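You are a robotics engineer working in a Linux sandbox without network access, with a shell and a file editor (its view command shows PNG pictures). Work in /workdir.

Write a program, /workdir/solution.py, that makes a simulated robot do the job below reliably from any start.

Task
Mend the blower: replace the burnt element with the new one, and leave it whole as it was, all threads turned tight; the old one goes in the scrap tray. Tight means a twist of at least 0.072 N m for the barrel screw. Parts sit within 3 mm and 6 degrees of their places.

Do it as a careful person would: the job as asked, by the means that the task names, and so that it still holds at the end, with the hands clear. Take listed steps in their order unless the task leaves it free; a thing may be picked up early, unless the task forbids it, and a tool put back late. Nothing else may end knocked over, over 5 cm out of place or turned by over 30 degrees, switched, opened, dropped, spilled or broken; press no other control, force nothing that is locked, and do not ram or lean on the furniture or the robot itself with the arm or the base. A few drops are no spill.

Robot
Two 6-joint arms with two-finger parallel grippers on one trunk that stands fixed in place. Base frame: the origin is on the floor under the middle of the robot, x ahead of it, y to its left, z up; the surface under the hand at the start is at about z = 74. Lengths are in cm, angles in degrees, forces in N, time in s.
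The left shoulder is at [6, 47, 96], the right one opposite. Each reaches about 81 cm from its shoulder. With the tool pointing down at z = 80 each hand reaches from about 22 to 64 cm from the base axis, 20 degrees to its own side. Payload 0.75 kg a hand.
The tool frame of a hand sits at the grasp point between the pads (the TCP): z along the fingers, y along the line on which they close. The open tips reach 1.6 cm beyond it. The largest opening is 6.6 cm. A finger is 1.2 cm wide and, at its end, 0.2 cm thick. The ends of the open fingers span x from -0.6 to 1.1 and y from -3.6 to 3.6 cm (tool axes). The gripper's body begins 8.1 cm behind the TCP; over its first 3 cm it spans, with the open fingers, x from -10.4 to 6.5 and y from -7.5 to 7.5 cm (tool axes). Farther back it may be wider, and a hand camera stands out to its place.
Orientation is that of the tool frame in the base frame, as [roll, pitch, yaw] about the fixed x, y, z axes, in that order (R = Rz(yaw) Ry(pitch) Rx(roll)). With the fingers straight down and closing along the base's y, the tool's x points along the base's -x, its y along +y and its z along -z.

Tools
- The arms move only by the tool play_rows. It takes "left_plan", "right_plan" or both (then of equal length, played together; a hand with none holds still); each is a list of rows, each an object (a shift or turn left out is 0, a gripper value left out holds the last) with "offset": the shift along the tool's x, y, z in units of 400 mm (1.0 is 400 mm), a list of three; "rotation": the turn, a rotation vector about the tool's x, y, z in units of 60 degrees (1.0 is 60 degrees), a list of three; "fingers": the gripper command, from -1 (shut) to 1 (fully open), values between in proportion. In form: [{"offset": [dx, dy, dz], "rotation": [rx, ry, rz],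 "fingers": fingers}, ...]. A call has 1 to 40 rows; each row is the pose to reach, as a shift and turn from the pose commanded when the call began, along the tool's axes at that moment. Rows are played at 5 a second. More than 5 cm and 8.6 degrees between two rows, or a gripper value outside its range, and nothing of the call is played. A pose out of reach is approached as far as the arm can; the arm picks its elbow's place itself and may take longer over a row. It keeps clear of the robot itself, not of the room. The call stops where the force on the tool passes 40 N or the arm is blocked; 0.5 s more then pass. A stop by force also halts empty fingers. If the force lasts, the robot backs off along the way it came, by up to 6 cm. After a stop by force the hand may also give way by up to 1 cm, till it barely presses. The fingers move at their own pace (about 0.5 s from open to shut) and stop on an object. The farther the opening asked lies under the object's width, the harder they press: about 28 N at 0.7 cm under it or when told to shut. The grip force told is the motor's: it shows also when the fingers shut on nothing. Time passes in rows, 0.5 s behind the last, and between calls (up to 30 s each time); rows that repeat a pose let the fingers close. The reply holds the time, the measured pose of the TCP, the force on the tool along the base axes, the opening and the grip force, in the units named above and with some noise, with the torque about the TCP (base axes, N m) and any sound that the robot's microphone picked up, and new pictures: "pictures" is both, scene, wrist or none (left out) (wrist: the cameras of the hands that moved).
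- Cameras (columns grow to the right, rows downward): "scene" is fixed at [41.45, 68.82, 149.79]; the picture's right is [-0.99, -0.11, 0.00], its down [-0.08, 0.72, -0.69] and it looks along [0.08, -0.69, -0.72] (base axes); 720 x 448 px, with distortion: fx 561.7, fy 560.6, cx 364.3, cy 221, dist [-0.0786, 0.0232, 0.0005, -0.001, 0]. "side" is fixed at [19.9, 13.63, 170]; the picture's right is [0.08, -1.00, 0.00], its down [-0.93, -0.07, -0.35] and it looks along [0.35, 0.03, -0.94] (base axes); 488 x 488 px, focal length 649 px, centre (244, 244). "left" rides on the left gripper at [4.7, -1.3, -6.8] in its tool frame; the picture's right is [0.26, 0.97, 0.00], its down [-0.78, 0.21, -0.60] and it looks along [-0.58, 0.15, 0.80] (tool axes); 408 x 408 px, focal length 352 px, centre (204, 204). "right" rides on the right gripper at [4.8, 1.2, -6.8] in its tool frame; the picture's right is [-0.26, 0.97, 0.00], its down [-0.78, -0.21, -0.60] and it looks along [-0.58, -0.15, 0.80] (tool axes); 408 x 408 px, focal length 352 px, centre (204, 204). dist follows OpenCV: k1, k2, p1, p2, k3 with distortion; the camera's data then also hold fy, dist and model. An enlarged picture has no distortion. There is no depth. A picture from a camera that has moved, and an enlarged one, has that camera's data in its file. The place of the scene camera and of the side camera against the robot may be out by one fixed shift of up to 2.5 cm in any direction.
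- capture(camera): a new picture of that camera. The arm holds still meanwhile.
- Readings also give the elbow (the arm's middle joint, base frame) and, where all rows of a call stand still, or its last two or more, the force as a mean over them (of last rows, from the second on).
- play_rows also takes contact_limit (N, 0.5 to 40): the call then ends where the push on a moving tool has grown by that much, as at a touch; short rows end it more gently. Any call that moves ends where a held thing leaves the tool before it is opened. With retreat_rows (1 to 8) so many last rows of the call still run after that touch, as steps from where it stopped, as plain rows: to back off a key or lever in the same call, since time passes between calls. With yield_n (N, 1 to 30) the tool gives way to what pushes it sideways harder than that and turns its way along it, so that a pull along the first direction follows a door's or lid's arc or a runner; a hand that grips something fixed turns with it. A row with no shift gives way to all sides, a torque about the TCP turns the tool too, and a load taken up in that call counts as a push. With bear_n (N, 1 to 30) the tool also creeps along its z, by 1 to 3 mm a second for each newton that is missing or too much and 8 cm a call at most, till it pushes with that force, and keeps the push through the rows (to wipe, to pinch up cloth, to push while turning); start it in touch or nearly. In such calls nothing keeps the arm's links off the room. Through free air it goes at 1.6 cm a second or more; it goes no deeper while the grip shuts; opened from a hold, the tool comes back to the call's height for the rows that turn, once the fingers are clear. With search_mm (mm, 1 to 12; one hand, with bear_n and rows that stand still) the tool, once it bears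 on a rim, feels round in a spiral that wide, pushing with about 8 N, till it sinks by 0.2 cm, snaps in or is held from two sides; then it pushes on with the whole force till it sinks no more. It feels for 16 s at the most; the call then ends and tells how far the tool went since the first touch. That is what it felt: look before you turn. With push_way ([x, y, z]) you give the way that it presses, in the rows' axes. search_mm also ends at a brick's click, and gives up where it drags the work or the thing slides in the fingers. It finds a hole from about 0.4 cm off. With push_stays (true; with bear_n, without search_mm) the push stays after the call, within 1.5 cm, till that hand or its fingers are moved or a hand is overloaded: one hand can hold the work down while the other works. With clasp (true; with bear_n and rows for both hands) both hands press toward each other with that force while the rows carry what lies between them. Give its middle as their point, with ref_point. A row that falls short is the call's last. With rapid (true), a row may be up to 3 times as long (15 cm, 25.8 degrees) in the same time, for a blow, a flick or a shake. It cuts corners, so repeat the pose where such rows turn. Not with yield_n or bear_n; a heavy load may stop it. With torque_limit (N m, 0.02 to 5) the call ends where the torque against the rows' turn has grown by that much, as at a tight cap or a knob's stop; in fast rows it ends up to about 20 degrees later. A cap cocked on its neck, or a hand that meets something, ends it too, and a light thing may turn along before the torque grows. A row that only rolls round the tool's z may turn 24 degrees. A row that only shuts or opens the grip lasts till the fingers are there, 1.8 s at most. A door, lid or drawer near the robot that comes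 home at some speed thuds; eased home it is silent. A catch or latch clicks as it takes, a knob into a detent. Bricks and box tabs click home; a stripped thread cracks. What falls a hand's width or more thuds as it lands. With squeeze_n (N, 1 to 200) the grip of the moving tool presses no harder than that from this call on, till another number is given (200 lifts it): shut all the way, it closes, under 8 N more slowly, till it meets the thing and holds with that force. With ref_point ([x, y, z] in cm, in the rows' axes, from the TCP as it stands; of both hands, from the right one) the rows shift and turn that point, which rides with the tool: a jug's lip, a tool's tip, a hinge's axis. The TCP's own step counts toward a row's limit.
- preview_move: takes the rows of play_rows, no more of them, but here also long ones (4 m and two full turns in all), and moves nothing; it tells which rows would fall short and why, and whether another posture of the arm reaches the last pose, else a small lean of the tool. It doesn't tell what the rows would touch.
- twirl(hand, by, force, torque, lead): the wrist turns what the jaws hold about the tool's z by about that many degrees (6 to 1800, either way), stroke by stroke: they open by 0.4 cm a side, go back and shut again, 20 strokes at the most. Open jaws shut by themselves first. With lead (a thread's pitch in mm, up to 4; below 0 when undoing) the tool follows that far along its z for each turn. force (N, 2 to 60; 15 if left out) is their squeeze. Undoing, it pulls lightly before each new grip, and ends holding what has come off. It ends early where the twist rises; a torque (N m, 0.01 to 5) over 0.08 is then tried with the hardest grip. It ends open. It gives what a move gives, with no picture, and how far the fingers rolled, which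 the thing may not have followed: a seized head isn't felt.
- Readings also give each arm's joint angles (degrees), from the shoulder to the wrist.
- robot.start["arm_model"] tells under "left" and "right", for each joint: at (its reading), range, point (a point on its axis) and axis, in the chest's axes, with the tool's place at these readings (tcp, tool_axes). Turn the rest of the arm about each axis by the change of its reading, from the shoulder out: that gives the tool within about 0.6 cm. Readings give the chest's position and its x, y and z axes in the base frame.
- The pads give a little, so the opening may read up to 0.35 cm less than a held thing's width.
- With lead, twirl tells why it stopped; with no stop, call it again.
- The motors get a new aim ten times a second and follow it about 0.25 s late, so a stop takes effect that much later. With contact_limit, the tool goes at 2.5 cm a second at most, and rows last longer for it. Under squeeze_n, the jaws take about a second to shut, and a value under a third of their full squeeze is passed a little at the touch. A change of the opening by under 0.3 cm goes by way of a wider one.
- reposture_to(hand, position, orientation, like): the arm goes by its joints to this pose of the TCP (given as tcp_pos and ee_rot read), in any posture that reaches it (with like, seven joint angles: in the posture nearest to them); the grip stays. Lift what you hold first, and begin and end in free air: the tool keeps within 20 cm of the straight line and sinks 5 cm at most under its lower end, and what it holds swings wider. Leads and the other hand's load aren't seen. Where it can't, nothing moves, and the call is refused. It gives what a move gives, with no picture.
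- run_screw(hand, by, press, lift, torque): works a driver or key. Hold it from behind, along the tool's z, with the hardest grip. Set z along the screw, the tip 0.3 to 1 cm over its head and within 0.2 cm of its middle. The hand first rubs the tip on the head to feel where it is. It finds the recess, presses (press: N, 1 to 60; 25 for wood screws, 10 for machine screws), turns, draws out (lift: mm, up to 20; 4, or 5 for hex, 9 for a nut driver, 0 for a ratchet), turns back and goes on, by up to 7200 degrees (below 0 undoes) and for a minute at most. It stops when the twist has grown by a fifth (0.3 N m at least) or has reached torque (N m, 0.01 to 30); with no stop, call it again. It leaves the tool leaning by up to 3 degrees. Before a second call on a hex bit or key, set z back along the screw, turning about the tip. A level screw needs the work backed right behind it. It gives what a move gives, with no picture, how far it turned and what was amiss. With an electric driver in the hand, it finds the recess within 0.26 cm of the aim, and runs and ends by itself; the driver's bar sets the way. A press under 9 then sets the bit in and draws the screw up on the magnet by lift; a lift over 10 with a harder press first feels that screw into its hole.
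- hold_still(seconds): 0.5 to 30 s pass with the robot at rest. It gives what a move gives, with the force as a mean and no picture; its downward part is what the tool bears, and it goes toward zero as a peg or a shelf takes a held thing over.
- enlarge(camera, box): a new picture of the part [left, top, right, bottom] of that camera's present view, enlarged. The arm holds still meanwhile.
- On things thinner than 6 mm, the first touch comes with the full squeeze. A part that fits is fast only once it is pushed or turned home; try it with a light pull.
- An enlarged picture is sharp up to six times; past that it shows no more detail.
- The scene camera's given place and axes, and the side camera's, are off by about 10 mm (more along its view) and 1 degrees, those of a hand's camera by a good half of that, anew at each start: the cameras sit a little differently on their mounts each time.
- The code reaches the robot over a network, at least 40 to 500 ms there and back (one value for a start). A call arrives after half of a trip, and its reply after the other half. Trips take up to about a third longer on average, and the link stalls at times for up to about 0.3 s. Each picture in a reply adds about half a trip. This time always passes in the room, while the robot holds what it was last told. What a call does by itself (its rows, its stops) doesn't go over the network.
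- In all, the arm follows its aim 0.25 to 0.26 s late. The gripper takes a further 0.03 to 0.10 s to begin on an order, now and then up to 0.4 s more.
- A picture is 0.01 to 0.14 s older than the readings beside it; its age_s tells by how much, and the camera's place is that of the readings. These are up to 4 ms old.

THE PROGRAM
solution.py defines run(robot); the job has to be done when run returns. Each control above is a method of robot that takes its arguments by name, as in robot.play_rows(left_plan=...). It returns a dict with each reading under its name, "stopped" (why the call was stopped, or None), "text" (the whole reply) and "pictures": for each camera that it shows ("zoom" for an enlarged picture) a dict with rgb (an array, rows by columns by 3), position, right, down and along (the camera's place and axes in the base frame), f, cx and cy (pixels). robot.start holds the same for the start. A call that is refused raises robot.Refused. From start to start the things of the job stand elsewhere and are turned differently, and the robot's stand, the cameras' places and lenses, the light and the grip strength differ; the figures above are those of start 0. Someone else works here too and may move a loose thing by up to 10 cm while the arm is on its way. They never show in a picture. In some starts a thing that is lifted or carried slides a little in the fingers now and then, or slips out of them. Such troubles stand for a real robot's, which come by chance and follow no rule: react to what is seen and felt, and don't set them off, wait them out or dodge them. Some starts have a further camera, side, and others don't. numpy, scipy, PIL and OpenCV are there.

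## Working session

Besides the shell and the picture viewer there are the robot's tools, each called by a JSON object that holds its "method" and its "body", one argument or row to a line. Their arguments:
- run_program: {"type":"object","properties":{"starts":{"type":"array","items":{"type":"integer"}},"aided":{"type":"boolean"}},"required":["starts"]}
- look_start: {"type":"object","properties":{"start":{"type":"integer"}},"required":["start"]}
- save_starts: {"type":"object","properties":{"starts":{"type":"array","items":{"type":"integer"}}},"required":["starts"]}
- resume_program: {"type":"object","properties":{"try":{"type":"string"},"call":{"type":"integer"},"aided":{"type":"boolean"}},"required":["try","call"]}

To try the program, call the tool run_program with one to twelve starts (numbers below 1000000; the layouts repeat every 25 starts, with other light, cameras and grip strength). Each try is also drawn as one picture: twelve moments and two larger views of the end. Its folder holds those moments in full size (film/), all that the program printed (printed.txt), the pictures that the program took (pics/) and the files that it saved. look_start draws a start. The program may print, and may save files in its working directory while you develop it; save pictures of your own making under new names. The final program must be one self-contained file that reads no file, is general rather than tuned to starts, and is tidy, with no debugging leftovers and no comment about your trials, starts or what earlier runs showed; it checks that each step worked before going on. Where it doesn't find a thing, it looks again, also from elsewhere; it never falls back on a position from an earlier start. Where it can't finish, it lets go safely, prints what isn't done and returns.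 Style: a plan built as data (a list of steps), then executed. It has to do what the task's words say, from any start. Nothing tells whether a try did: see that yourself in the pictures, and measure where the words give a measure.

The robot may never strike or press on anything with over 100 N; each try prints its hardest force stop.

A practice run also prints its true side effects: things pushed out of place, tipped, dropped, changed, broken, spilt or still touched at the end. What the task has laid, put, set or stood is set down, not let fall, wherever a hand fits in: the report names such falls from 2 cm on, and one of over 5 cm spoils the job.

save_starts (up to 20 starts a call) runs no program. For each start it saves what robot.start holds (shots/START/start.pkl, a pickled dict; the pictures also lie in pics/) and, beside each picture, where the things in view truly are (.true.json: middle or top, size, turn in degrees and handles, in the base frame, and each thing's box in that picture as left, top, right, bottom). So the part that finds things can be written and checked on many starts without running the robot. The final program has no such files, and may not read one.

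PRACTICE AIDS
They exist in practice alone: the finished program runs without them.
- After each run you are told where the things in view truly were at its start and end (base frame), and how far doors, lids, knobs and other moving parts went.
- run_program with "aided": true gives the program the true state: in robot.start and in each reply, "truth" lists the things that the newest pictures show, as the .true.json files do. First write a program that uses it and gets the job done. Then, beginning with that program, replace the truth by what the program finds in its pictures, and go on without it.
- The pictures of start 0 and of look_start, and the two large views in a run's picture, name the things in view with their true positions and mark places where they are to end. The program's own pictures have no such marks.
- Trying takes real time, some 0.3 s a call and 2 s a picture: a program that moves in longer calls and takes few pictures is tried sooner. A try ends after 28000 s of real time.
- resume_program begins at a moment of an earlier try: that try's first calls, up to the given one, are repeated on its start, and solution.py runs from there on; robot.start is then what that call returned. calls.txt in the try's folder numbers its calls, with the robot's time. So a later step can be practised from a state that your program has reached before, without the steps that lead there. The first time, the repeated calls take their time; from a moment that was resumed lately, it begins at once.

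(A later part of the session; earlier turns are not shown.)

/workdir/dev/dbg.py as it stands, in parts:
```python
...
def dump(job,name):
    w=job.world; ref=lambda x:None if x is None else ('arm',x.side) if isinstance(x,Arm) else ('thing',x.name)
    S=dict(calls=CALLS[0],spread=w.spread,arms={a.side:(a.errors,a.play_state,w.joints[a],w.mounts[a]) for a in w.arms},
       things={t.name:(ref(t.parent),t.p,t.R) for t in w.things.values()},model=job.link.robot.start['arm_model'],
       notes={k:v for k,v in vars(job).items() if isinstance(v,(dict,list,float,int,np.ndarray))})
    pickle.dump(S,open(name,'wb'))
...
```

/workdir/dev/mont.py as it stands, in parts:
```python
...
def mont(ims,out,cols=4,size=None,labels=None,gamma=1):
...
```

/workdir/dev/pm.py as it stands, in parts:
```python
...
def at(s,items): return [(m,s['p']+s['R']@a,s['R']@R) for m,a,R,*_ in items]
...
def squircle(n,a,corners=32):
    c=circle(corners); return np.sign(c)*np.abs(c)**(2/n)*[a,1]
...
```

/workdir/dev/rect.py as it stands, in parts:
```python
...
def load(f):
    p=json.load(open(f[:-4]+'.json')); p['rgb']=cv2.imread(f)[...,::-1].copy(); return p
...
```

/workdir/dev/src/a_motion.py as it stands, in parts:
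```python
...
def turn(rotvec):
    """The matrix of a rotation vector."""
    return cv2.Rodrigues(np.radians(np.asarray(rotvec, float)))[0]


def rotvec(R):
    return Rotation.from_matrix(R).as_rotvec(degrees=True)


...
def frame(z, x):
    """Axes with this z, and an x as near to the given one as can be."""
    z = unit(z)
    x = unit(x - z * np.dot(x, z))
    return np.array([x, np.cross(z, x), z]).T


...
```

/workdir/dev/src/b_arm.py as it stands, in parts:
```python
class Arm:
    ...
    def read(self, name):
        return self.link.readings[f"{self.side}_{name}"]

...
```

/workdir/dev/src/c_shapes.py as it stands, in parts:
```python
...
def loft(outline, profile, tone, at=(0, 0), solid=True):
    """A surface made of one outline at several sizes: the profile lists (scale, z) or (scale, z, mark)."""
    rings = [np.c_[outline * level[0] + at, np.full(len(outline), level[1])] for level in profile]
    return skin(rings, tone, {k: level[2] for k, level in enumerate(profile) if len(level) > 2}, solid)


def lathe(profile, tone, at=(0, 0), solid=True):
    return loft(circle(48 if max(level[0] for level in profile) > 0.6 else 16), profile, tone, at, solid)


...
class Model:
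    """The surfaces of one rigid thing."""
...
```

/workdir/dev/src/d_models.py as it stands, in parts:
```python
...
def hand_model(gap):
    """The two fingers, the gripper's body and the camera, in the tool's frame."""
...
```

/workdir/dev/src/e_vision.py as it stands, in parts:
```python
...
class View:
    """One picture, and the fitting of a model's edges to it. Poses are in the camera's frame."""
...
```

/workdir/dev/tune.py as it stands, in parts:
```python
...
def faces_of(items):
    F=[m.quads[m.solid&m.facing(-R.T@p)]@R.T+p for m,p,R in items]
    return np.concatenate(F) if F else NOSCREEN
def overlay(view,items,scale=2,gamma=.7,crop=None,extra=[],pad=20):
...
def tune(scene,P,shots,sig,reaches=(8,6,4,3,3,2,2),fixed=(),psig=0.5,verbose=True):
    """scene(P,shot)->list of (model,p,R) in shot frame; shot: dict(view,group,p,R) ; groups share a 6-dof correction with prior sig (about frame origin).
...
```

```bash
cd /workdir; cat dev/tune.py dev/pm.py dev/t_drv.py dev/show.py; ls runs/051_start0 runs/051_start0/pics | head -80
```

```text
import sys,json,os
sys.path.insert(0,'/workdir/dev')
exec(open('/workdir/dev/S.py').read())
from mont import mont
def loadpic(f):
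    p=json.load(open(f[:-4]+'.json')); p['rgb']=cv2.imread(f)[...,::-1].copy(); return p
COL={ANY:(255,255,0),PALE:(255,255,255),DARK:(0,255,255),WARM:(255,0,0),COOL:(0,0,255),GREEN:(0,255,0),NOT_GREEN:(255,0,255)}
NOSCREEN=np.zeros((0,4,3))
def faces_of(items):
    F=[m.quads[m.solid&m.facing(-R.T@p)]@R.T+p for m,p,R in items]
    return np.concatenate(F) if F else NOSCREEN
def overlay(view,items,scale=2,gamma=.7,crop=None,extra=[],pad=20):
    im=(255*(view.rgb/255)**gamma).astype(np.uint8); P=[];T=[]
    for k,(m,p,R) in enumerate(items):
        loc,n,t=view.trace(m,p,R,faces_of([x for j,x in enumerate(items) if j!=k]+extra),most=700)
        P.append(view.project(loc@R.T+p));T.append(t)
    x0=y0=0
    if crop is not None:
        Q=np.vstack([P[k] for k in crop])
        if len(Q):
            c=(Q.min(0)+Q.max(0))/2;h=int(min(np.ptp(Q,axis=0).max()/2+pad,view.size.min()/2-1)); c=np.clip(c,h,view.size-h-1).astype(int)
            x0,y0=c-h; im=im[y0:y0+2*h,x0:x0+2*h]; scale=scale*408/(2*h)
    im=cv2.resize(im,None,fx=scale,fy=scale,interpolation=cv2.INTER_CUBIC)
    for p,t in zip(np.vstack(P),np.concatenate(T)):
        q=(p-[x0,y0]+.5)*scale-.5
        cv2.circle(im,(int(q[0]*16),int(q[1]*16)),10,COL[t],-1,cv2.LINE_AA,4)
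    return im
def anchor(model,loc):
    a,b=model.ends[:,0],model.ends[:,1]; d=b-a; L=np.maximum((d*d).sum(1),1e-9)
    t=np.clip((loc@d.T-(a*d).sum(1))/L,0,1)
    dist=(loc*loc).sum(1)[:,None]-2*(loc@a.T+t*(loc@d.T))+(a*a).sum(1)+2*t*(a*d).sum(1)+t*t*L
    e=dist.argmin(1); return e,t[np.arange(len(e)),e][:,None]
def lens(v,P):
    if not hasattr(v,'f0'): v.f0,v.c0=v.f,v.centre
    v.f=v.f0*(1+P.get('df',0)/100); v.centre=v.c0+vec(P.get('dcx',0),P.get('dcy',0))*v.f0/352
def tune(scene,P,shots,sig,reaches=(8,6,4,3,3,2,2),fixed=(),psig=0.5,verbose=True):
    """scene(P,shot)->list of (model,p,R) in shot frame; shot: dict(view,group,p,R) ; groups share a 6-dof correction with prior sig (about frame origin).
    Items flagged by a 4th element False are only occluders."""
    names=[k for k in P if k not in fixed]; P0=dict(P); groups=sorted({s['group'] for s in shots}); n=len(names); N=n+6*len(groups)
    for s in shots: s.setdefault('p0',s['p']); s.setdefault('R0',s['R'])
    for reach in reaches:
        H=np.zeros((N,N));g=np.zeros(N);res=[];cache={}
        for s in shots:
            key=s.get('key')
            if key not in cache or key is None:
                cache[key]=[scene(P,s)]+[scene({**P,k:P[k]+1e-3},s) for k in names]
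            S=cache[key]; v=s['view']; lens(v,P); place=lambda it:(it[0],s['p']+s['R']@it[1],s['R']@it[2])
            items=[place(it) for it in S[0]]; gi=n+6*groups.index(s['group']); s['res']=[]
            for k,(m,p,R) in enumerate(items):
                if len(S[0][k])>3: continue
                loc,nor,t=v.trace(m,p,R,np.concatenate([faces_of([x for j,x in enumerate(items) if j!=k]),s.get('screen',NOSCREEN)]))
                if len(loc)<3: continue
                pts=loc@R.T+p; pix=v.project(pts); miss,st=v.nearest_edges(pix,nor,t,reach)
                w=np.clip((st-1.5)/6,0,1)/(1+(miss/(.6*reach))**2)**2*0.3/.25
                J=np.zeros((len(loc),N)); J[:,gi:gi+6]=np.einsum('ni,nij->nj',nor,v.shifts(pts,s['p']))
                J[:,gi:gi+6]=J[:,gi:gi+6]
                e,u=anchor(m,loc); base=v.project((m.ends[e,0]*(1-u)+m.ends[e,1]*u)@R.T+p)
                for j in range(n):
                    m2,p2,R2=place(S[1+j][k]); lens(v,{**P,names[j]:P[names[j]]+1e-3})
                    J[:,j]=((v.project((m2.ends[e,0]*(1-u)+m2.ends[e,1]*u)@R2.T+p2)-base)*nor).sum(1)/1e-3
                lens(v,P); idx=np.r_[0:n,gi:gi+6]; Jc=J[:,idx]
                H[np.ix_(idx,idx)]+=(Jc.T*w)@Jc; g[idx]+=(Jc.T*w)@miss; r=np.where(st>3,miss,9); res.append(r); s['res'].append(r)
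        for j,k in enumerate(names): H[j,j]+=1/psig**2; g[j]+=(P0[k]-P[k])/psig**2
        for i,G in enumerate(groups):
            s=[s for s in shots if s['group']==G][0]; d=np.r_[s['p0']-s['p'],rotvec(s['R0']@s['R'].T)]; W=np.linalg.inv(sig) if np.ndim(sig)==2 else np.diag(1/np.square(sig))
            H[n+6*i:n+6*i+6,n+6*i:n+6*i+6]+=W; g[n+6*i:n+6*i+6]+=W@d
        d=np.linalg.solve(H,g)
        for j,k in enumerate(names): P[k]+=d[j]
        for s in shots:
            c=d[n+6*groups.index(s['group']):][:6]; s['p']=s['p']+c[:3]; s['R']=turn(c[3:])@s['R']
        r=np.abs(np.concatenate(res))
        if verbose: print(reach,'median %.2f in1 %.2f'%(np.median(r),(r<1).mean()),flush=True)
    sd=np.sqrt(np.diag(np.linalg.inv(H)))
    print(', '.join('%s=%.3f(%.3f)'%(k,P[k],e) for k,e in zip(names,sd)))
    return P
exec(open('/workdir/dev/tune.py').read())
I3=np.eye(3); O=np.zeros(3)
PB=dict(mx=-1.5,my=0,ml=34,mw=84,b1x=6.5,b2x=-1.5,by=-16,bs=3.4,bh=1,bc=.3,bhr=.16,barx=-11.5,bary=17.5,barl=7,barw=1.8,barh=1,barhr=.25,bary2=2)
def board(P):
    S=[loft(oblong(P['ml'],P['mw']),[(1,0,GREEN),(0,0)],NONE,(P['mx'],P['my']),solid=False)]
    for x in (P['b1x'],P['b2x']):
        S+=[loft(oblong(P['bs'],P['bs'],P['bc']),[(0,0),(1,0),(1,P['bh']),(0,P['bh'])],WARM,(x,P['by']))]+[spot(P['bhr'],(x+d,P['by']),P['bh']) for d in(-.6,.6)]
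    S+=[loft(oblong(P['barw'],P['barl'],P['bc']),[(0,0),(1,0),(1,P['barh']),(0,P['barh'])],WARM,(P['barx'],P['bary']))]+[spot(P['barhr'],(P['barx'],P['bary']+d*P['bary2']),P['barh']) for d in(-1,1)]
    return Model(*S)
PL=dict(sx=0,sl=13,sw=14,sz=-8.7,sc=.2,fr=4.5,fz=-7.3,r=4.1,r0=4.0,rz=-6,band=-1.2,pr=4.1,hw=3.4,hh=4,hz=-4,hx=14,hc=1.,he=.8,hs=.75,hp=0,wx=6.6,wl=2.2,ww=1.2,wz=-1.7,
  gx=1.2,gy=2.75,gr=.24,gh=.4,gt=.12,hy=3.1,hr=.22,pin=.15)
def blower(P):
    S=[loft(oblong(P['sl'],P['sw'],P['sc']),[(0,-9.5),(1,-9.5),(1,P['sz']),(0,P['sz'])],NOT_GREEN,(P['sx'],0)),
       lathe([(P['fr'],P['sz']),(P['fr'],P['fz']),(P['r'],P['fz'])],NONE),
       lathe([(P['r0'],P['fz'],WARM),(P['r'],P['rz']),(P['r'],P['band'],COOL)],WARM),
       lathe([(P['pr'],P['band']),(P['pr'],0),(0,0)],ANY),
       placed(loft(oblong(P['hh'],P['hw'],P['hc']),[(1,4.2),(1,P['hx']-P['he']),(.5+P['hs']/2+.06,P['hx']-P['he']*.3),(P['hs'],P['hx']),(0,P['hx'])],WARM),turn([0,90+P['hp']*10,0]),vec(0,0,P['hz'])),
       loft(oblong(P['wl'],P['ww'],.15),[(0,P['wz']-.4),(1,P['wz']-.4),(1,P['wz']),(0,P['wz'])],NOT_GREEN,(P['wx'],0))]
    for a in(-1,1):
        S+=[spot(P['hr'],(0,a*P['hy']),0),spot(P['pin'],(a*.6,0),0)]
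        for b in(-1,1): S+=[lathe([(0,0),(P['gr'],0),(P['gr'],P['gh']*.55),(P['gt'],P['gh']),(0,P['gh'])],DARK,(a*P['gx'],b*P['gy']))]
    return Model(*S)
PG=dict(g_r=4.1,g_z=1.,g_n=2.15,g_nz=2.7,g_t=2.2,g_c=.15,g_i=1.72)
def guard(P):
    return Model(lathe([(P['g_r']-.2,0),(P['g_r'],0),(P['g_r'],P['g_z']),(P['g_n'],P['g_nz']),(P['g_t'],5.8-P['g_c']),(P['g_t']-P['g_c'],5.8)],DARK),
      lathe([(P['g_t']-P['g_c'],5.8),(P['g_i'],5.8,DARK)],NONE),lathe([(P['g_i'],5.8),(P['g_i'],2.7)],NONE))
PN=dict(n_f=1.47,n_r=1.65,n_z0=.6,n_z1=2.2,n_t=.72,n_z2=3.4,n_o=.72,n_i=.58,n_h=4.4)
def nozzle(P):
    return Model(lathe([(0,0),(P['n_f'],0),(P['n_f'],P['n_z0']),(P['n_r'],P['n_z0']),(P['n_r'],P['n_z1']),(P['n_t'],P['n_z2']),(P['n_o'],P['n_h']-.01),(0,P['n_h']-.01)],WARM),rim(P['n_o'],P['n_i'],P['n_h']))
PA=dict(a_r=1.65,a_i=1.5,a_h=7.5,a_f=1.95,a_ft=.3,a_ex=1.05,a_ey=3.65,a_c=.45,a_et=.3)
def barrel(P):
    x,y,c=P['a_ex'],P['a_ey'],P['a_c']
    ears=vec([x,y-c],[x-c,y],[c-x,y],[-x,y-c]); ears=np.vstack([ears,-ears])
    return Model(lathe([(P['a_r'],P['a_ft']),(P['a_r'],P['a_h'])],NONE),lathe([(P['a_i'],P['a_h']),(P['a_i'],0)],NONE),rim(P['a_r'],P['a_i'],P['a_h']),
       lathe([(P['a_i'],0),(P['a_f'],0),(P['a_f'],P['a_ft'],PALE),(P['a_r'],P['a_ft'])],PALE),loft(ears,[(1,0),(1,P['a_et'],PALE),(0.4,P['a_et'])],PALE),
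       *[lathe([(.45,P['a_et']),(.45,.8),(0,.8)],NONE,(0,s*3.1)) for s in(-1,1)])
PS=dict(s_r=1.4,s_z=5.8,s_d=1.42,s_h=6.8,s_c=.2,s_cz=.2,s_hr=.14)
def sleeve(P):
    return Model(lathe([(0,0),(P['s_r'],0),(P['s_r'],P['s_z'],COOL)],WARM),
       lathe([(P['s_d'],P['s_z']),(P['s_d'],P['s_h']-P['s_cz']),(P['s_d']-P['s_c'],P['s_h']),(0,P['s_h'])],ANY),spot(P['s_hr'],(0,0),P['s_h']))
PE=dict(e_r=1.14,e_z0=.9,e_m=1.05,e_z1=4.5,e_t=1.1,e_h=5.2,e_c=.1,e_p=.12,e_pl=.9)
def element(P,tone=PALE):
    return Model(lathe([(0,0),(P['e_r'],0),(P['e_r'],P['e_z0']),(P['e_m'],P['e_z0']+.1),(P['e_m'],P['e_z1']-.1),(P['e_t'],P['e_z1']),(P['e_t'],P['e_h']-P['e_c']),(P['e_t']-P['e_c'],P['e_h']),(0,P['e_h'])],tone),
       *[lathe([(0,-P['e_pl']),(P['e_p'],-P['e_pl']),(P['e_p'],0)],WARM,(s*.6,0)) for s in(-1,1)])

def merged(items): return Model(*[placed({k:getattr(m,k) for k in('quads','solid','ends','onward','mark','tone','faces')},R,p) for m,p,R,*_ in items])
PF,FS=pickle.load(open('/workdir/dev/fing.pkl','rb'))
exec(open('/workdir/dev/t_fing.py').read().split('def scene')[0].split('\n',2)[2])
def finger_screen(gap,k=0,side='left'):
    e=[f for f in FS if f[0]==(k,side)][0]
    return faces_of([(hand(PF,gap),e[1],e[2])]) 
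def at(s,items): return [(m,s['p']+s['R']@a,s['R']@R) for m,a,R,*_ in items]
US=[0,.25,.8,1.6,3,4.6,6,7.5,8.8,9.6,10.4,11.1,11.5]
PD={**{'d%d'%k:r for k,r in enumerate([.7,1.1,1.4,1.5,1.6,1.65,1.55,1.3,1.1,1.05,1.2,1.2,1.0])},'du1':1.6,'du2':8.8,'due':11.7,'dre':.7,'dn':3.,'da':.93,'dsr':.275,'dsh':19.3,'dtr':.2,'dtu':19.9,'du0':0,'dtip':20.4}
def squircle(n,a,corners=32):
    c=circle(corners); return np.sign(c)*np.abs(c)**(2/n)*[a,1]
def driver(P):
    u=list(US); u[0]=P['du0']; u[3]=P['du1']; u[8]=P['du2']; pr=[(P['d%d'%k],x-9) for k,x in enumerate(u)]; o=squircle(P['dn'],P['da'])
    return Model(loft(o,[(0,pr[0][1])]+pr[:3]+[pr[3]+(COOL,)],WARM),loft(o,pr[3:8]+[pr[8]+(WARM,)],DARK),loft(o,pr[8:]+[(P['dre'],P['due']-9),(0,P['due']-9)],WARM),
      lathe([(P['dsr'],P['due']-9),(P['dsr'],P['dsh']-9),(P['dtr'],P['dtu']-9),(0.03,P['dtip']-9)],ANY))
PT=dict(tl=12,tw=9,th=2.8,tc=1.,tb=.95,tt=.25)
def tray(P):
    o=oblong(P['tl'],P['tw'],P['tc']); i=oblong(P['tl']-2*P['tt'],P['tw']-2*P['tt'],P['tc']-P['tt'])
    ring=lambda o,z:np.c_[o,np.full(len(o),z)]
    return Model(skin([ring(o*0,0),ring(o*P['tb'],0),ring(o,P['th']),ring(i,P['th'])],NOT_GREEN),skin([ring(i,P['th']),ring(i*P['tb'],.4),ring(i*0,.4)],NONE))
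exec(open('/workdir/dev/pm.py').read())
D=pickle.load(open('runs/006_start0/views.pkl','rb')); P0,Z0=pickle.load(open('dev/outer2.pkl','rb'))
P={**PD,**PT,**PE,'x':-11.5,'y':-25.2,'z':-7.95,'rx':0,'rz':0,'tx':5.5,'ty':-30,'trz':0,'ex':9.4,'ey':-21.6,'ez':-8.3,'eyaw':0,'eroll':0}
RD=frame(Y,Z)
def scene(P,s):
    if s['key']=='far': 
        Re=frame(heading(19+P['eyaw']*10),Z)@turn([0,0,P['eroll']*30])
        return [(driver(P),vec(P['x'],P['y'],P['z']),turn([P['rx']*5,0,P['rz']*5])@RD),(tray(P),vec(P['tx'],P['ty'],-9.4),turn([0,0,90+5*P['trz']])),(element(P),vec(P['ex'],P['ey'],P['ez'])-Re[:,2]*2.15,Re),(BL,O,I3,0),(GU,O,I3,0),(BA,O,I3,0),(NO,vec(0,0,6.9),I3,0)]
    return [(driver(P),O,I3)]
BL,GU,BA,NO=blower(P0),guard(P0),barrel(PA),nozzle(P0)
scr=finger_screen(6.6)
shots=[dict(view=View(d[1]),group=k,p=p,R=R,key='far',screen=scr) for k,(d,(p,R)) in enumerate(zip(D,Z0))]
free='x y z rx rz tx ty trz ex ey eyaw'.split()
sig=np.diag(vec(.01,.01,.02,.02,.02,.02)**2)
tune(scene,P,shots,sig,reaches=(12,8,5),fixed=[k for k in P if k not in free],psig=1)
tune(scene,P,shots,sig,reaches=(5,4,3,2),fixed=['y','e_pl','e_p'],psig=.2)
pickle.dump(P,open('dev/drv1.pkl','wb'))
ims=[]
for k in (10,14,20,24):
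    s=shots[k]; it=at(s,scene(P,s))
    ims+=[overlay(s['view'],it[:3],crop=[j],extra=it[3:],pad=8) for j in range(3)]
mont(ims,'pics/a.png',6,330)
# python3 dev/show.py run cols size call...   (overlay of logged views; no calls: all)
exec(open('/workdir/dev/tune.py').read())
run=glob.glob('/workdir/runs/%s*'%sys.argv[1])[0]; L=pickle.load(open(run+'/log.pkl','rb')); sel=sys.argv[4:]
def want(c): return not sel or any((int(s.split('-')[0])<=c<=int(s.split('-')[-1])) for s in sel)
ims=[];lab=[]
for e in L:
    if not want(e['call']): continue
    v=View(e['view']); names=[i[0] for i in e['items']]
    items=[(MODELS[n],*pr) for n,pr in e['all'].items() if n in names]; extra=[(MODELS[n],*pr) for n,pr in e['all'].items() if n not in names]
    for side,(g,p,R) in zip(('left','right'),e['hands']): (items if side+' hand' in names else extra).append((hand_model(g),p,R))
    if os.environ.get('RAW'): items=items[:0]; ims.append(v.rgb.astype(np.uint8))
    else: ims.append(overlay(v,items,scale=int(sys.argv[3])/v.size.max(),extra=extra,gamma=.8))
    lab.append('%d %s '%(e['call'],e['arm'][0])+' '.join('%s%.0f'%(i[0][:3],100*i[5]) for i in e['items'] if i[5] is not None))
mont(ims,'/workdir/pics/a.png',int(sys.argv[2]),int(sys.argv[3]),lab)
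runs/051_start0:
calls.txt
film
film.png
log.pkl
pics
printed.txt
solution.py

runs/051_start0/pics:
000_left.json
000_left.png
000_right.json
000_right.png
000_scene.json
000_scene.png
000_side.json
000_side.png
003_right.json
003_right.png
005_right.json
005_right.png
008_right.json
008_right.png
013_left.json
013_left.png
015_left.json
015_left.png
017_left.json
017_left.png
019_left.json
019_left.png
022_left.json
022_left.png
025_left.json
025_left.png
029_left.json
029_left.png
031_left.json
031_left.png
035_right.json
035_right.png
038_right.json
038_right.png
043_right.json
043_right.png
047_right.json
047_right.png
049_right.json
049_right.png
052_right.json
052_right.png
056_left.json
056_left.png
059_left.json
059_left.png
062_left.json
062_left.png
065_left.json
065_left.png
068_left.json
068_left.png
072_left.json
072_left.png
076_right.json
076_right.png
```

```bash
cd /workdir; python3 - <<'E'
exec(open('/workdir/dev/tune.py').read())
L=pickle.load(open('runs/051_start0/log.pkl','rb'))
ims=[];lab=[]
for e in L:
    print(e['call'],e['arm'],[i[0] for i in e['items']])
for c in (40,42,47,49):
    for e in L:
        if e['call']==c:
            ims.append(e['view']['rgb']); lab.append(str(c))
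mont(ims,'pics/a.png',2,700,lab)
E
cat dev/mont.py
```

```text
3 right ['right hand']
5 right ['right hand']
7 right ['right hand']
11 left ['left hand']
13 left ['left hand']
15 left ['left hand']
17 left ['blower', 'board']
19 left ['blower', 'board', 'guard', 'nozzle']
21 left ['blower', 'board', 'guard', 'nozzle']
24 left ['blower', 'board', 'guard', 'nozzle']
26 left ['blower', 'board', 'guard', 'nozzle']
29 right ['blower', 'board', 'guard', 'nozzle']
31 right ['blower', 'board', 'guard', 'nozzle']
35 right ['blower', 'board', 'guard', 'nozzle']
38 right ['blower', 'board', 'tray']
40 right ['blower', 'board']
42 right ['blower', 'board']
45 left ['blower', 'board']
47 left ['blower', 'board']
49 left ['blower', 'board']
51 left ['blower', 'board']
53 left ['blower', 'board']
56 left ['blower', 'board']
59 right ['blower', 'board']
import sys,glob,numpy as np,cv2
def mont(ims,out,cols=4,size=None,labels=None,gamma=1):
    ims=[cv2.imread(i)[...,::-1] if isinstance(i,str) else i for i in ims]
    size=size or max(max(i.shape[:2]) for i in ims)
    rows=(len(ims)+cols-1)//cols
    W=np.zeros((rows*size,cols*size,3),np.uint8)
    for k,i in enumerate(ims):
        s=size/max(i.shape[:2]); i=cv2.resize(np.ascontiguousarray(i),(int(i.shape[1]*s+1e-6),int(i.shape[0]*s+1e-6)),interpolation=cv2.INTER_AREA if s<1 else cv2.INTER_CUBIC)
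        if gamma!=1: i=(255*(i/255.)**gamma).astype(np.uint8)
        if i.ndim==2: i=np.dstack([i]*3)
        i=i.copy(); cv2.putText(i,str(labels[k] if labels else k),(3,14),0,.45,(255,255,0),1)
        W[k//cols*size:k//cols*size+i.shape[0],k%cols*size:k%cols*size+i.shape[1]]=i
    cv2.imwrite(out,W[...,::-1])
if __name__=='__main__':
    import os
    fs=sys.argv[3:]
    mont(fs,'/workdir/pics/a.png',int(sys.argv[1]),int(sys.argv[2]),[os.path.basename(f)[:-4] for f in fs],float(os.environ.get('G',1)))
```

View /workdir/pics/a.png

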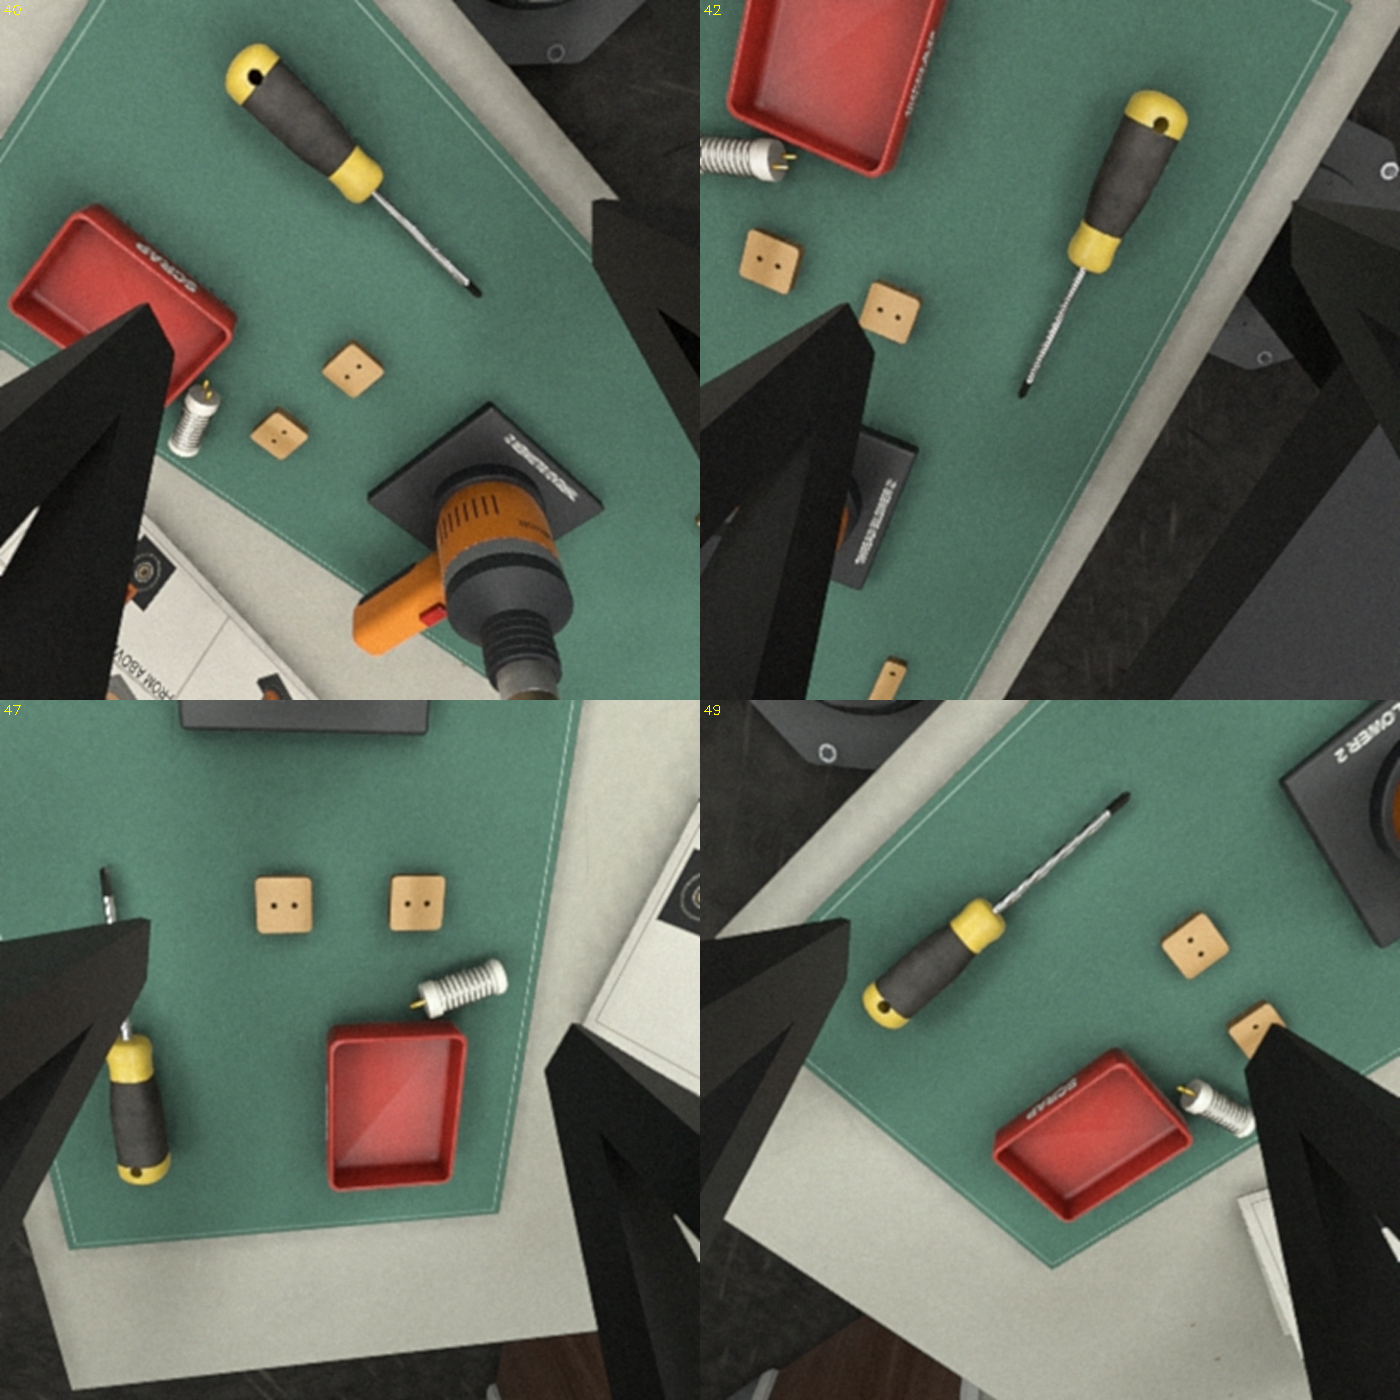

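```bash
cd /workdir; cat > dev/t_drv2.py <<'E'
exec(open('/workdir/dev/pm.py').read())
US=[0,.25,.8,1.6,2.65,4,5.5,7,8.2,9,9.6,10.4,11.1,11.5]
P={**{'d%d'%k:r for k,r in enumerate([.6,.95,1.29,1.47,1.55,1.65,1.62,1.55,1.4,1.2,1.2,1.3,1.19,.86])},'du1':2.65,'du2':9,'due':11.5,'dn':2.7,'da':.93,'dsr':.275,'dsh':19.3,'dtr':.2,'dtu':19.9,'du0':0,'dtip':20.4,'hu':1.9,'hr':.38,'hx':1.35,
   'x':-11.42,'y':-26.1,'z':1.45,'rx':0,'rz':0}
def driver(P):
    u=list(US); u[0]=P['du0']; u[4]=P['du1']; u[9]=P['du2']; u[13]=P['due']; pr=[(P['d%d'%k],x-9) for k,x in enumerate(u)]; o=squircle(P['dn'],P['da'])
    return Model(loft(o,[(0,pr[0][1])]+pr[:4]+[pr[4]+(COOL,)],WARM),loft(o,pr[4:9]+[pr[9]+(WARM,)],NOT_GREEN),loft(o,pr[9:]+[(0,P['due']-9)],WARM),
      lathe([(P['dsr'],P['due']-9),(P['dsr'],P['dsh']-9)],NOT_GREEN),lathe([(P['dsr'],P['dsh']-9),(P['dtr'],P['dtu']-9),(0.03,P['dtip']-9)],DARK))
RD=frame(Y,Z)
def scene(P,s): return [(driver(P),vec(P['x'],P['y'],P['z']),turn([P['rx']*5,0,P['rz']*5])@RD)]
if __name__=='__main__':
    shots=[]
    for run in ('051',):
        for e in pickle.load(open(glob.glob('runs/%s*/log.pkl'%run)[0],'rb')):
            if e['call'] in (29,31,35,38,40,42,47,49,59):
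                p,R=e['all']['board']
                shots.append(dict(view=View(e['view']),group=len(shots),p=p,R=R,key=1,screen=faces_of([(hand_model(g),a,b) for g,a,b in e['hands']])))
    sig=vec(.15,.15,.15,.1,.1,.1)
    tune(scene,P,shots,sig,reaches=(12,8,5),fixed=[k for k in P if k not in 'x y z rx rz'.split()],psig=1)
    tune(scene,P,shots,sig,reaches=(5,4,3,2),fixed=['du2','hu','hr','hx'],psig=.2)
    pickle.dump(P,open('dev/drv2.pkl','wb'))
    mont([overlay(s['view'],at(s,scene(P,s)),crop=[0],pad=8) for s in shots[:8]],'pics/a.png',4,480)
E
python3 dev/t_drv2.py
```

```text
12 median 1.39 in1 0.36
8 median 0.51 in1 0.72
5 median 0.46 in1 0.78
x=-11.505(0.053), y=-26.455(0.054), z=0.599(0.078), rx=-0.130(0.056), rz=-0.063(0.011)
5 median 0.45 in1 0.79
4 median 0.27 in1 0.87
3 median 0.24 in1 0.91
2 median 0.26 in1 0.88
d0=0.600(0.200), d1=0.950(0.200), d2=0.598(0.083), d3=1.551(0.025), d4=1.691(0.017), d5=1.635(0.018), d6=1.634(0.017), d7=1.609(0.017), d8=1.409(0.018), d9=1.273(0.017), d10=1.225(0.018), d11=1.332(0.018), d12=1.279(0.021), d13=1.023(0.046), du1=2.820(0.025), due=11.417(0.026), dn=2.425(0.137), da=0.913(0.045), dsr=0.273(0.004), dsh=19.432(0.157), dtr=0.159(0.118), dtu=20.003(0.075), du0=0.000(0.200), dtip=20.368(0.189), x=-11.506(0.051), y=-26.569(0.055), z=0.765(0.114), rx=-0.420(0.063), rz=-0.077(0.011)
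```

View /workdir/pics/a.png

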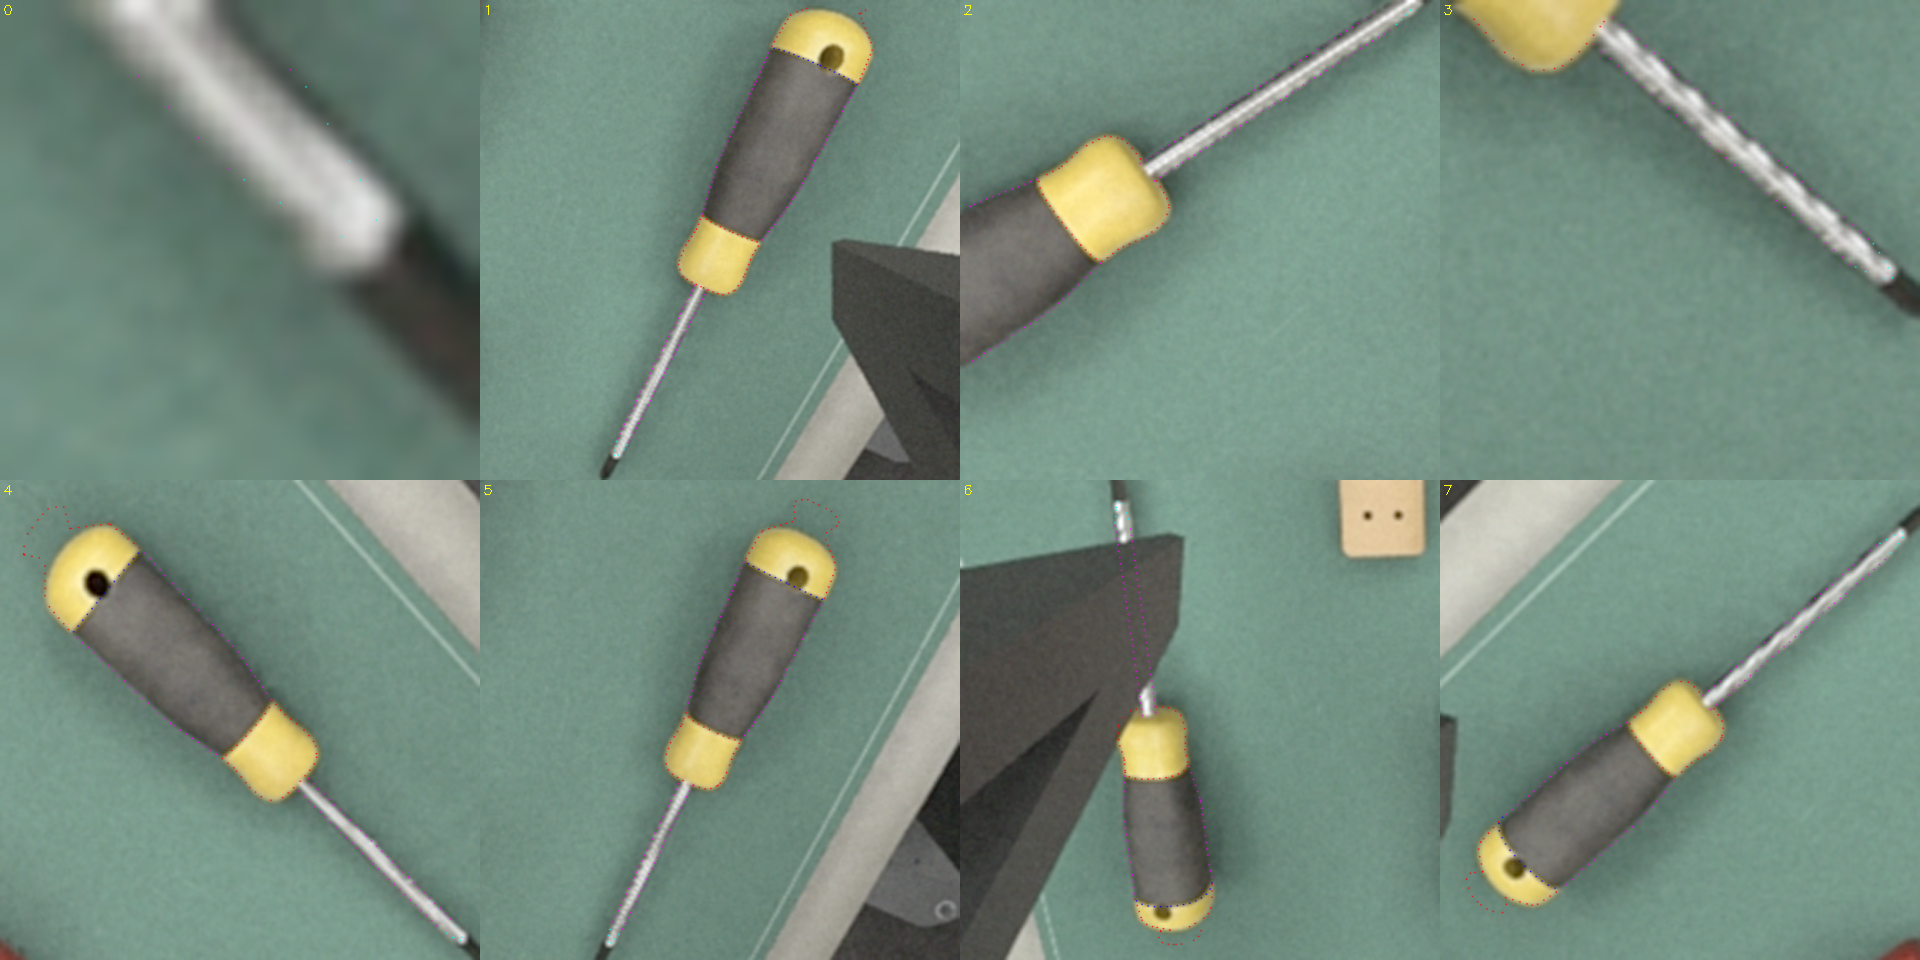

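```bash
cd /workdir; cat > dev/t_drv2.py <<'E'
exec(open('/workdir/dev/pm.py').read())
US=[0,.15,.45,1.0,1.9,3.1,4.6,6.1,7.3,8.1,8.7,9.5,10.2,10.5]
P={**{'d%d'%k:r for k,r in enumerate([.5,.9,1.25,1.5,1.6,1.6,1.6,1.55,1.36,1.22,1.2,1.3,1.22,.95])},'du1':1.9,'du2':8.1,'due':10.5,'dn':2.45,'da':.93,'dsr':.275,'dsh':19.2,'dtr':.22,'dtu':19.9,'du0':0,'dtip':20.4,'hu':1.9,'hr':.38,'hx':1.35,
   'x':-11.5,'y':-25.6,'z':1.4,'rx':0,'rz':0}
def driver(P):
    u=list(US); u[0]=P['du0']; u[4]=P['du1']; u[9]=P['du2']; u[13]=P['due']; pr=[(P['d%d'%k],x-9) for k,x in enumerate(u)]; o=squircle(P['dn'],P['da'])
    return Model(loft(o,[(0,pr[0][1])]+pr[:4]+[pr[4]+(COOL,)],WARM),loft(o,pr[4:9]+[pr[9]+(WARM,)],NOT_GREEN),loft(o,pr[9:]+[(0,P['due']-9)],WARM),
      lathe([(P['dsr'],P['due']-9),(P['dsr'],P['dsh']-9,DARK)],NOT_GREEN),lathe([(P['dsr'],P['dsh']-9),(P['dtr'],P['dtu']-9),(0.05,P['dtip']-9),(0,P['dtip']-9)],DARK))
RD=frame(Y,Z)
def scene(P,s): return [(driver(P),vec(P['x'],P['y'],P['z']),turn([P['rx']*5,0,P['rz']*5])@RD)]
if __name__=='__main__':
    shots=[]
    for run in ('051',):
        for e in pickle.load(open(glob.glob('runs/%s*/log.pkl'%run)[0],'rb')):
            if e['call'] in (29,31,35,38,40,42,47,49,59):
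                p,R=e['all']['board']
                shots.append(dict(view=View(e['view']),group=len(shots),p=p,R=R,key=1,screen=faces_of([(hand_model(g),a,b) for g,a,b in e['hands']])))
    sig=vec(.15,.15,.15,.1,.1,.1)
    tune(scene,P,shots,sig,reaches=(12,8,5),fixed=[k for k in P if k not in 'x y z rx rz'.split()],psig=1)
    tune(scene,P,shots,sig,reaches=(5,4,3,2),fixed=['du2','hu','hr','hx'],psig=.2)
    pickle.dump(P,open('dev/drv2.pkl','wb'))
    for s in shots: print(s['R0'].T@(s['p']-s['p0']),s['R0'].T@rotvec(s['R']@s['R0'].T))
    mont([overlay(s['view'],at(s,scene(P,s)),crop=[0],pad=8) for s in shots[1:9]],'pics/a.png',4,480)
E
python3 dev/t_drv2.py; grep -i -A6 driver shots/0/pics/*right.true.json | head -40; tail -20 runs/050_start0/printed.txt
```

```text
12 median 0.55 in1 0.67
8 median 0.36 in1 0.88
5 median 0.36 in1 0.89
x=-11.492(0.052), y=-25.593(0.053), z=1.091(0.070), rx=-0.321(0.040), rz=-0.074(0.010)
5 median 0.35 in1 0.89
4 median 0.24 in1 0.93
3 median 0.25 in1 0.95
2 median 0.23 in1 0.95
d0=0.608(0.145), d1=0.230(0.119), d2=1.148(0.046), d3=1.650(0.022), d4=1.650(0.018), d5=1.634(0.017), d6=1.623(0.017), d7=1.603(0.016), d8=1.408(0.018), d9=1.268(0.018), d10=1.222(0.017), d11=1.326(0.017), d12=1.273(0.020), d13=1.026(0.045), du1=1.959(0.021), due=10.505(0.025), dn=2.222(0.128), da=0.900(0.047), dsr=0.272(0.004), dsh=19.319(0.049), dtr=0.298(0.020), dtu=20.254(0.097), du0=0.193(0.066), dtip=20.860(0.064), x=-11.500(0.051), y=-25.663(0.052), z=1.017(0.103), rx=-0.519(0.053), rz=-0.079(0.010)
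[-0.1  -0.02 -0.01] [ 0.   -0.   -0.01]
[-0.03 -0.06  0.04] [-0.01 -0.   -0.09]
[ 0.01 -0.21  0.  ] [-0.    0.    0.04]
[ 0.04  0.11 -0.01] [-0.01  0.    0.01]
[ 0.08  0.12 -0.2 ] [ 0.06 -0.02  0.02]
[-0.07  0.02 -0.14] [ 0.03 -0.01 -0.03]
[-0.01 -0.02  0.19] [-0.05  0.02 -0.03]
[ 0.03 -0.08  0.01] [-0.02  0.    0.08]
[0.04 0.1  0.06] [-0.01  0.01  0.01]
{"time_s": 0.0, "things": [{"name": "steel barrel", "centre": [45.5, 24.0, 88.1], "size": [7.3, 3.3, 7.5], "yaw": -90.0, "tilt": 0, "foot_top_z": [84.4, 91.9]}, {"name": "heat guard", "centre": [45.5, 24.0, 87.3], "size": [8.2, 8.2, 5.8], "yaw": -90.0, "tilt": 0, "foot_top_z": [84.4, 90.2]}, {"name": "new element", "centre": [54.9, 2.4, 76.1], "size": [2.3, 2.3, 6.1], "yaw": -71.0, "tilt": 90, "foot_top_z": [74.5, 77.6], "box": [309, 193, 342, 233]}, {"name": "nozzle", "centre": [45.5, 24.0, 93.5], "size": [3.3, 3.3, 4.4], "yaw": -90.0, "tilt": 0, "foot_top_z": [91.3, 95.7]}, {"name": "scrap tray", "top": [51.0, -6.0, 75.3], "size": [11.0, 8.0], "yaw": -90.0}, {"name": "cross screwdriver", "centre": [34.0, 0.0, 76.4], "size": [20.4, 3.4, 3.1], "yaw": 90.0, "tilt": 0, "foot_top_z": [74.9, 78.0], "handles": [[34.0, -5.6, 76.4]], "box": [179, 17, 391, 95]}, {"name": "hand blower", "centre": [49.2, 24.0, 79.8], "size": [14.0, 20.5, 9.9], "yaw": -90.0, "tilt": 0, "foot_top_z": [74.9, 84.8]}, {"name": "blower kit board", "centre": [44.0, 24.0, 74.9], "size": [84.0, 34.0, 1.9], "yaw": -90.0, "tilt": 0, "foot_top_z": [74.0, 75.9], "box": [87, 0, 408, 262]}, {"name": "scrap tray", "centre": [51.0, -6.0, 76.3], "size": [12.0, 9.0, 2.8], "yaw": -90.0, "tilt": 0, "foot_top_z": [74.9, 77.7], "box": [200, 159, 308, 242]}]}
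  File "solution.py", line 6, in run
    job.survey()
    ~~~~~~~~~~^^
  File "/workdir/dev/src/h_look.py", line 122, in survey
    self.seek(self.right, world[name])
    ~~~~~~~~~^^^^^^^^^^^^^^^^^^^^^^^^^
  File "/workdir/dev/src/h_look.py", line 100, in seek
    self.face(arm, world.place_of(self.board, centre), 40, side, 12)
    ~~~~~~~~~^^^^^^^^^^^^^^^^^^^^^^^^^^^^^^^^^^^^^^^^^^^^^^^^^^^^^^^
  File "/workdir/dev/src/h_look.py", line 48, in face
    self.travel(arm, target, R, at + distance * axes @ unit(vec(0, -0.2, 1)))
    ~~~~~~~~~~~^^^^^^^^^^^^^^^^^^^^^^^^^^^^^^^^^^^^^^^^^^^^^^^^^^^^^^^^^^^^^^
  File "/workdir/dev/src/h_look.py", line 36, in travel
    for stop in Room(self.world, arm).route(arm.reach(p - R @ about, R)):
                ~~~~~~~~~~~~~~~~~~~~~~~~~~~^^^^^^^^^^^^^^^^^^^^^^^^^^^^^
  File "/workdir/dev/src/g_room.py", line 67, in route
    raise Trouble(f"there is no free way for the {self.arm.side} hand")
<run_path>.Trouble: there is no free way for the right hand
```

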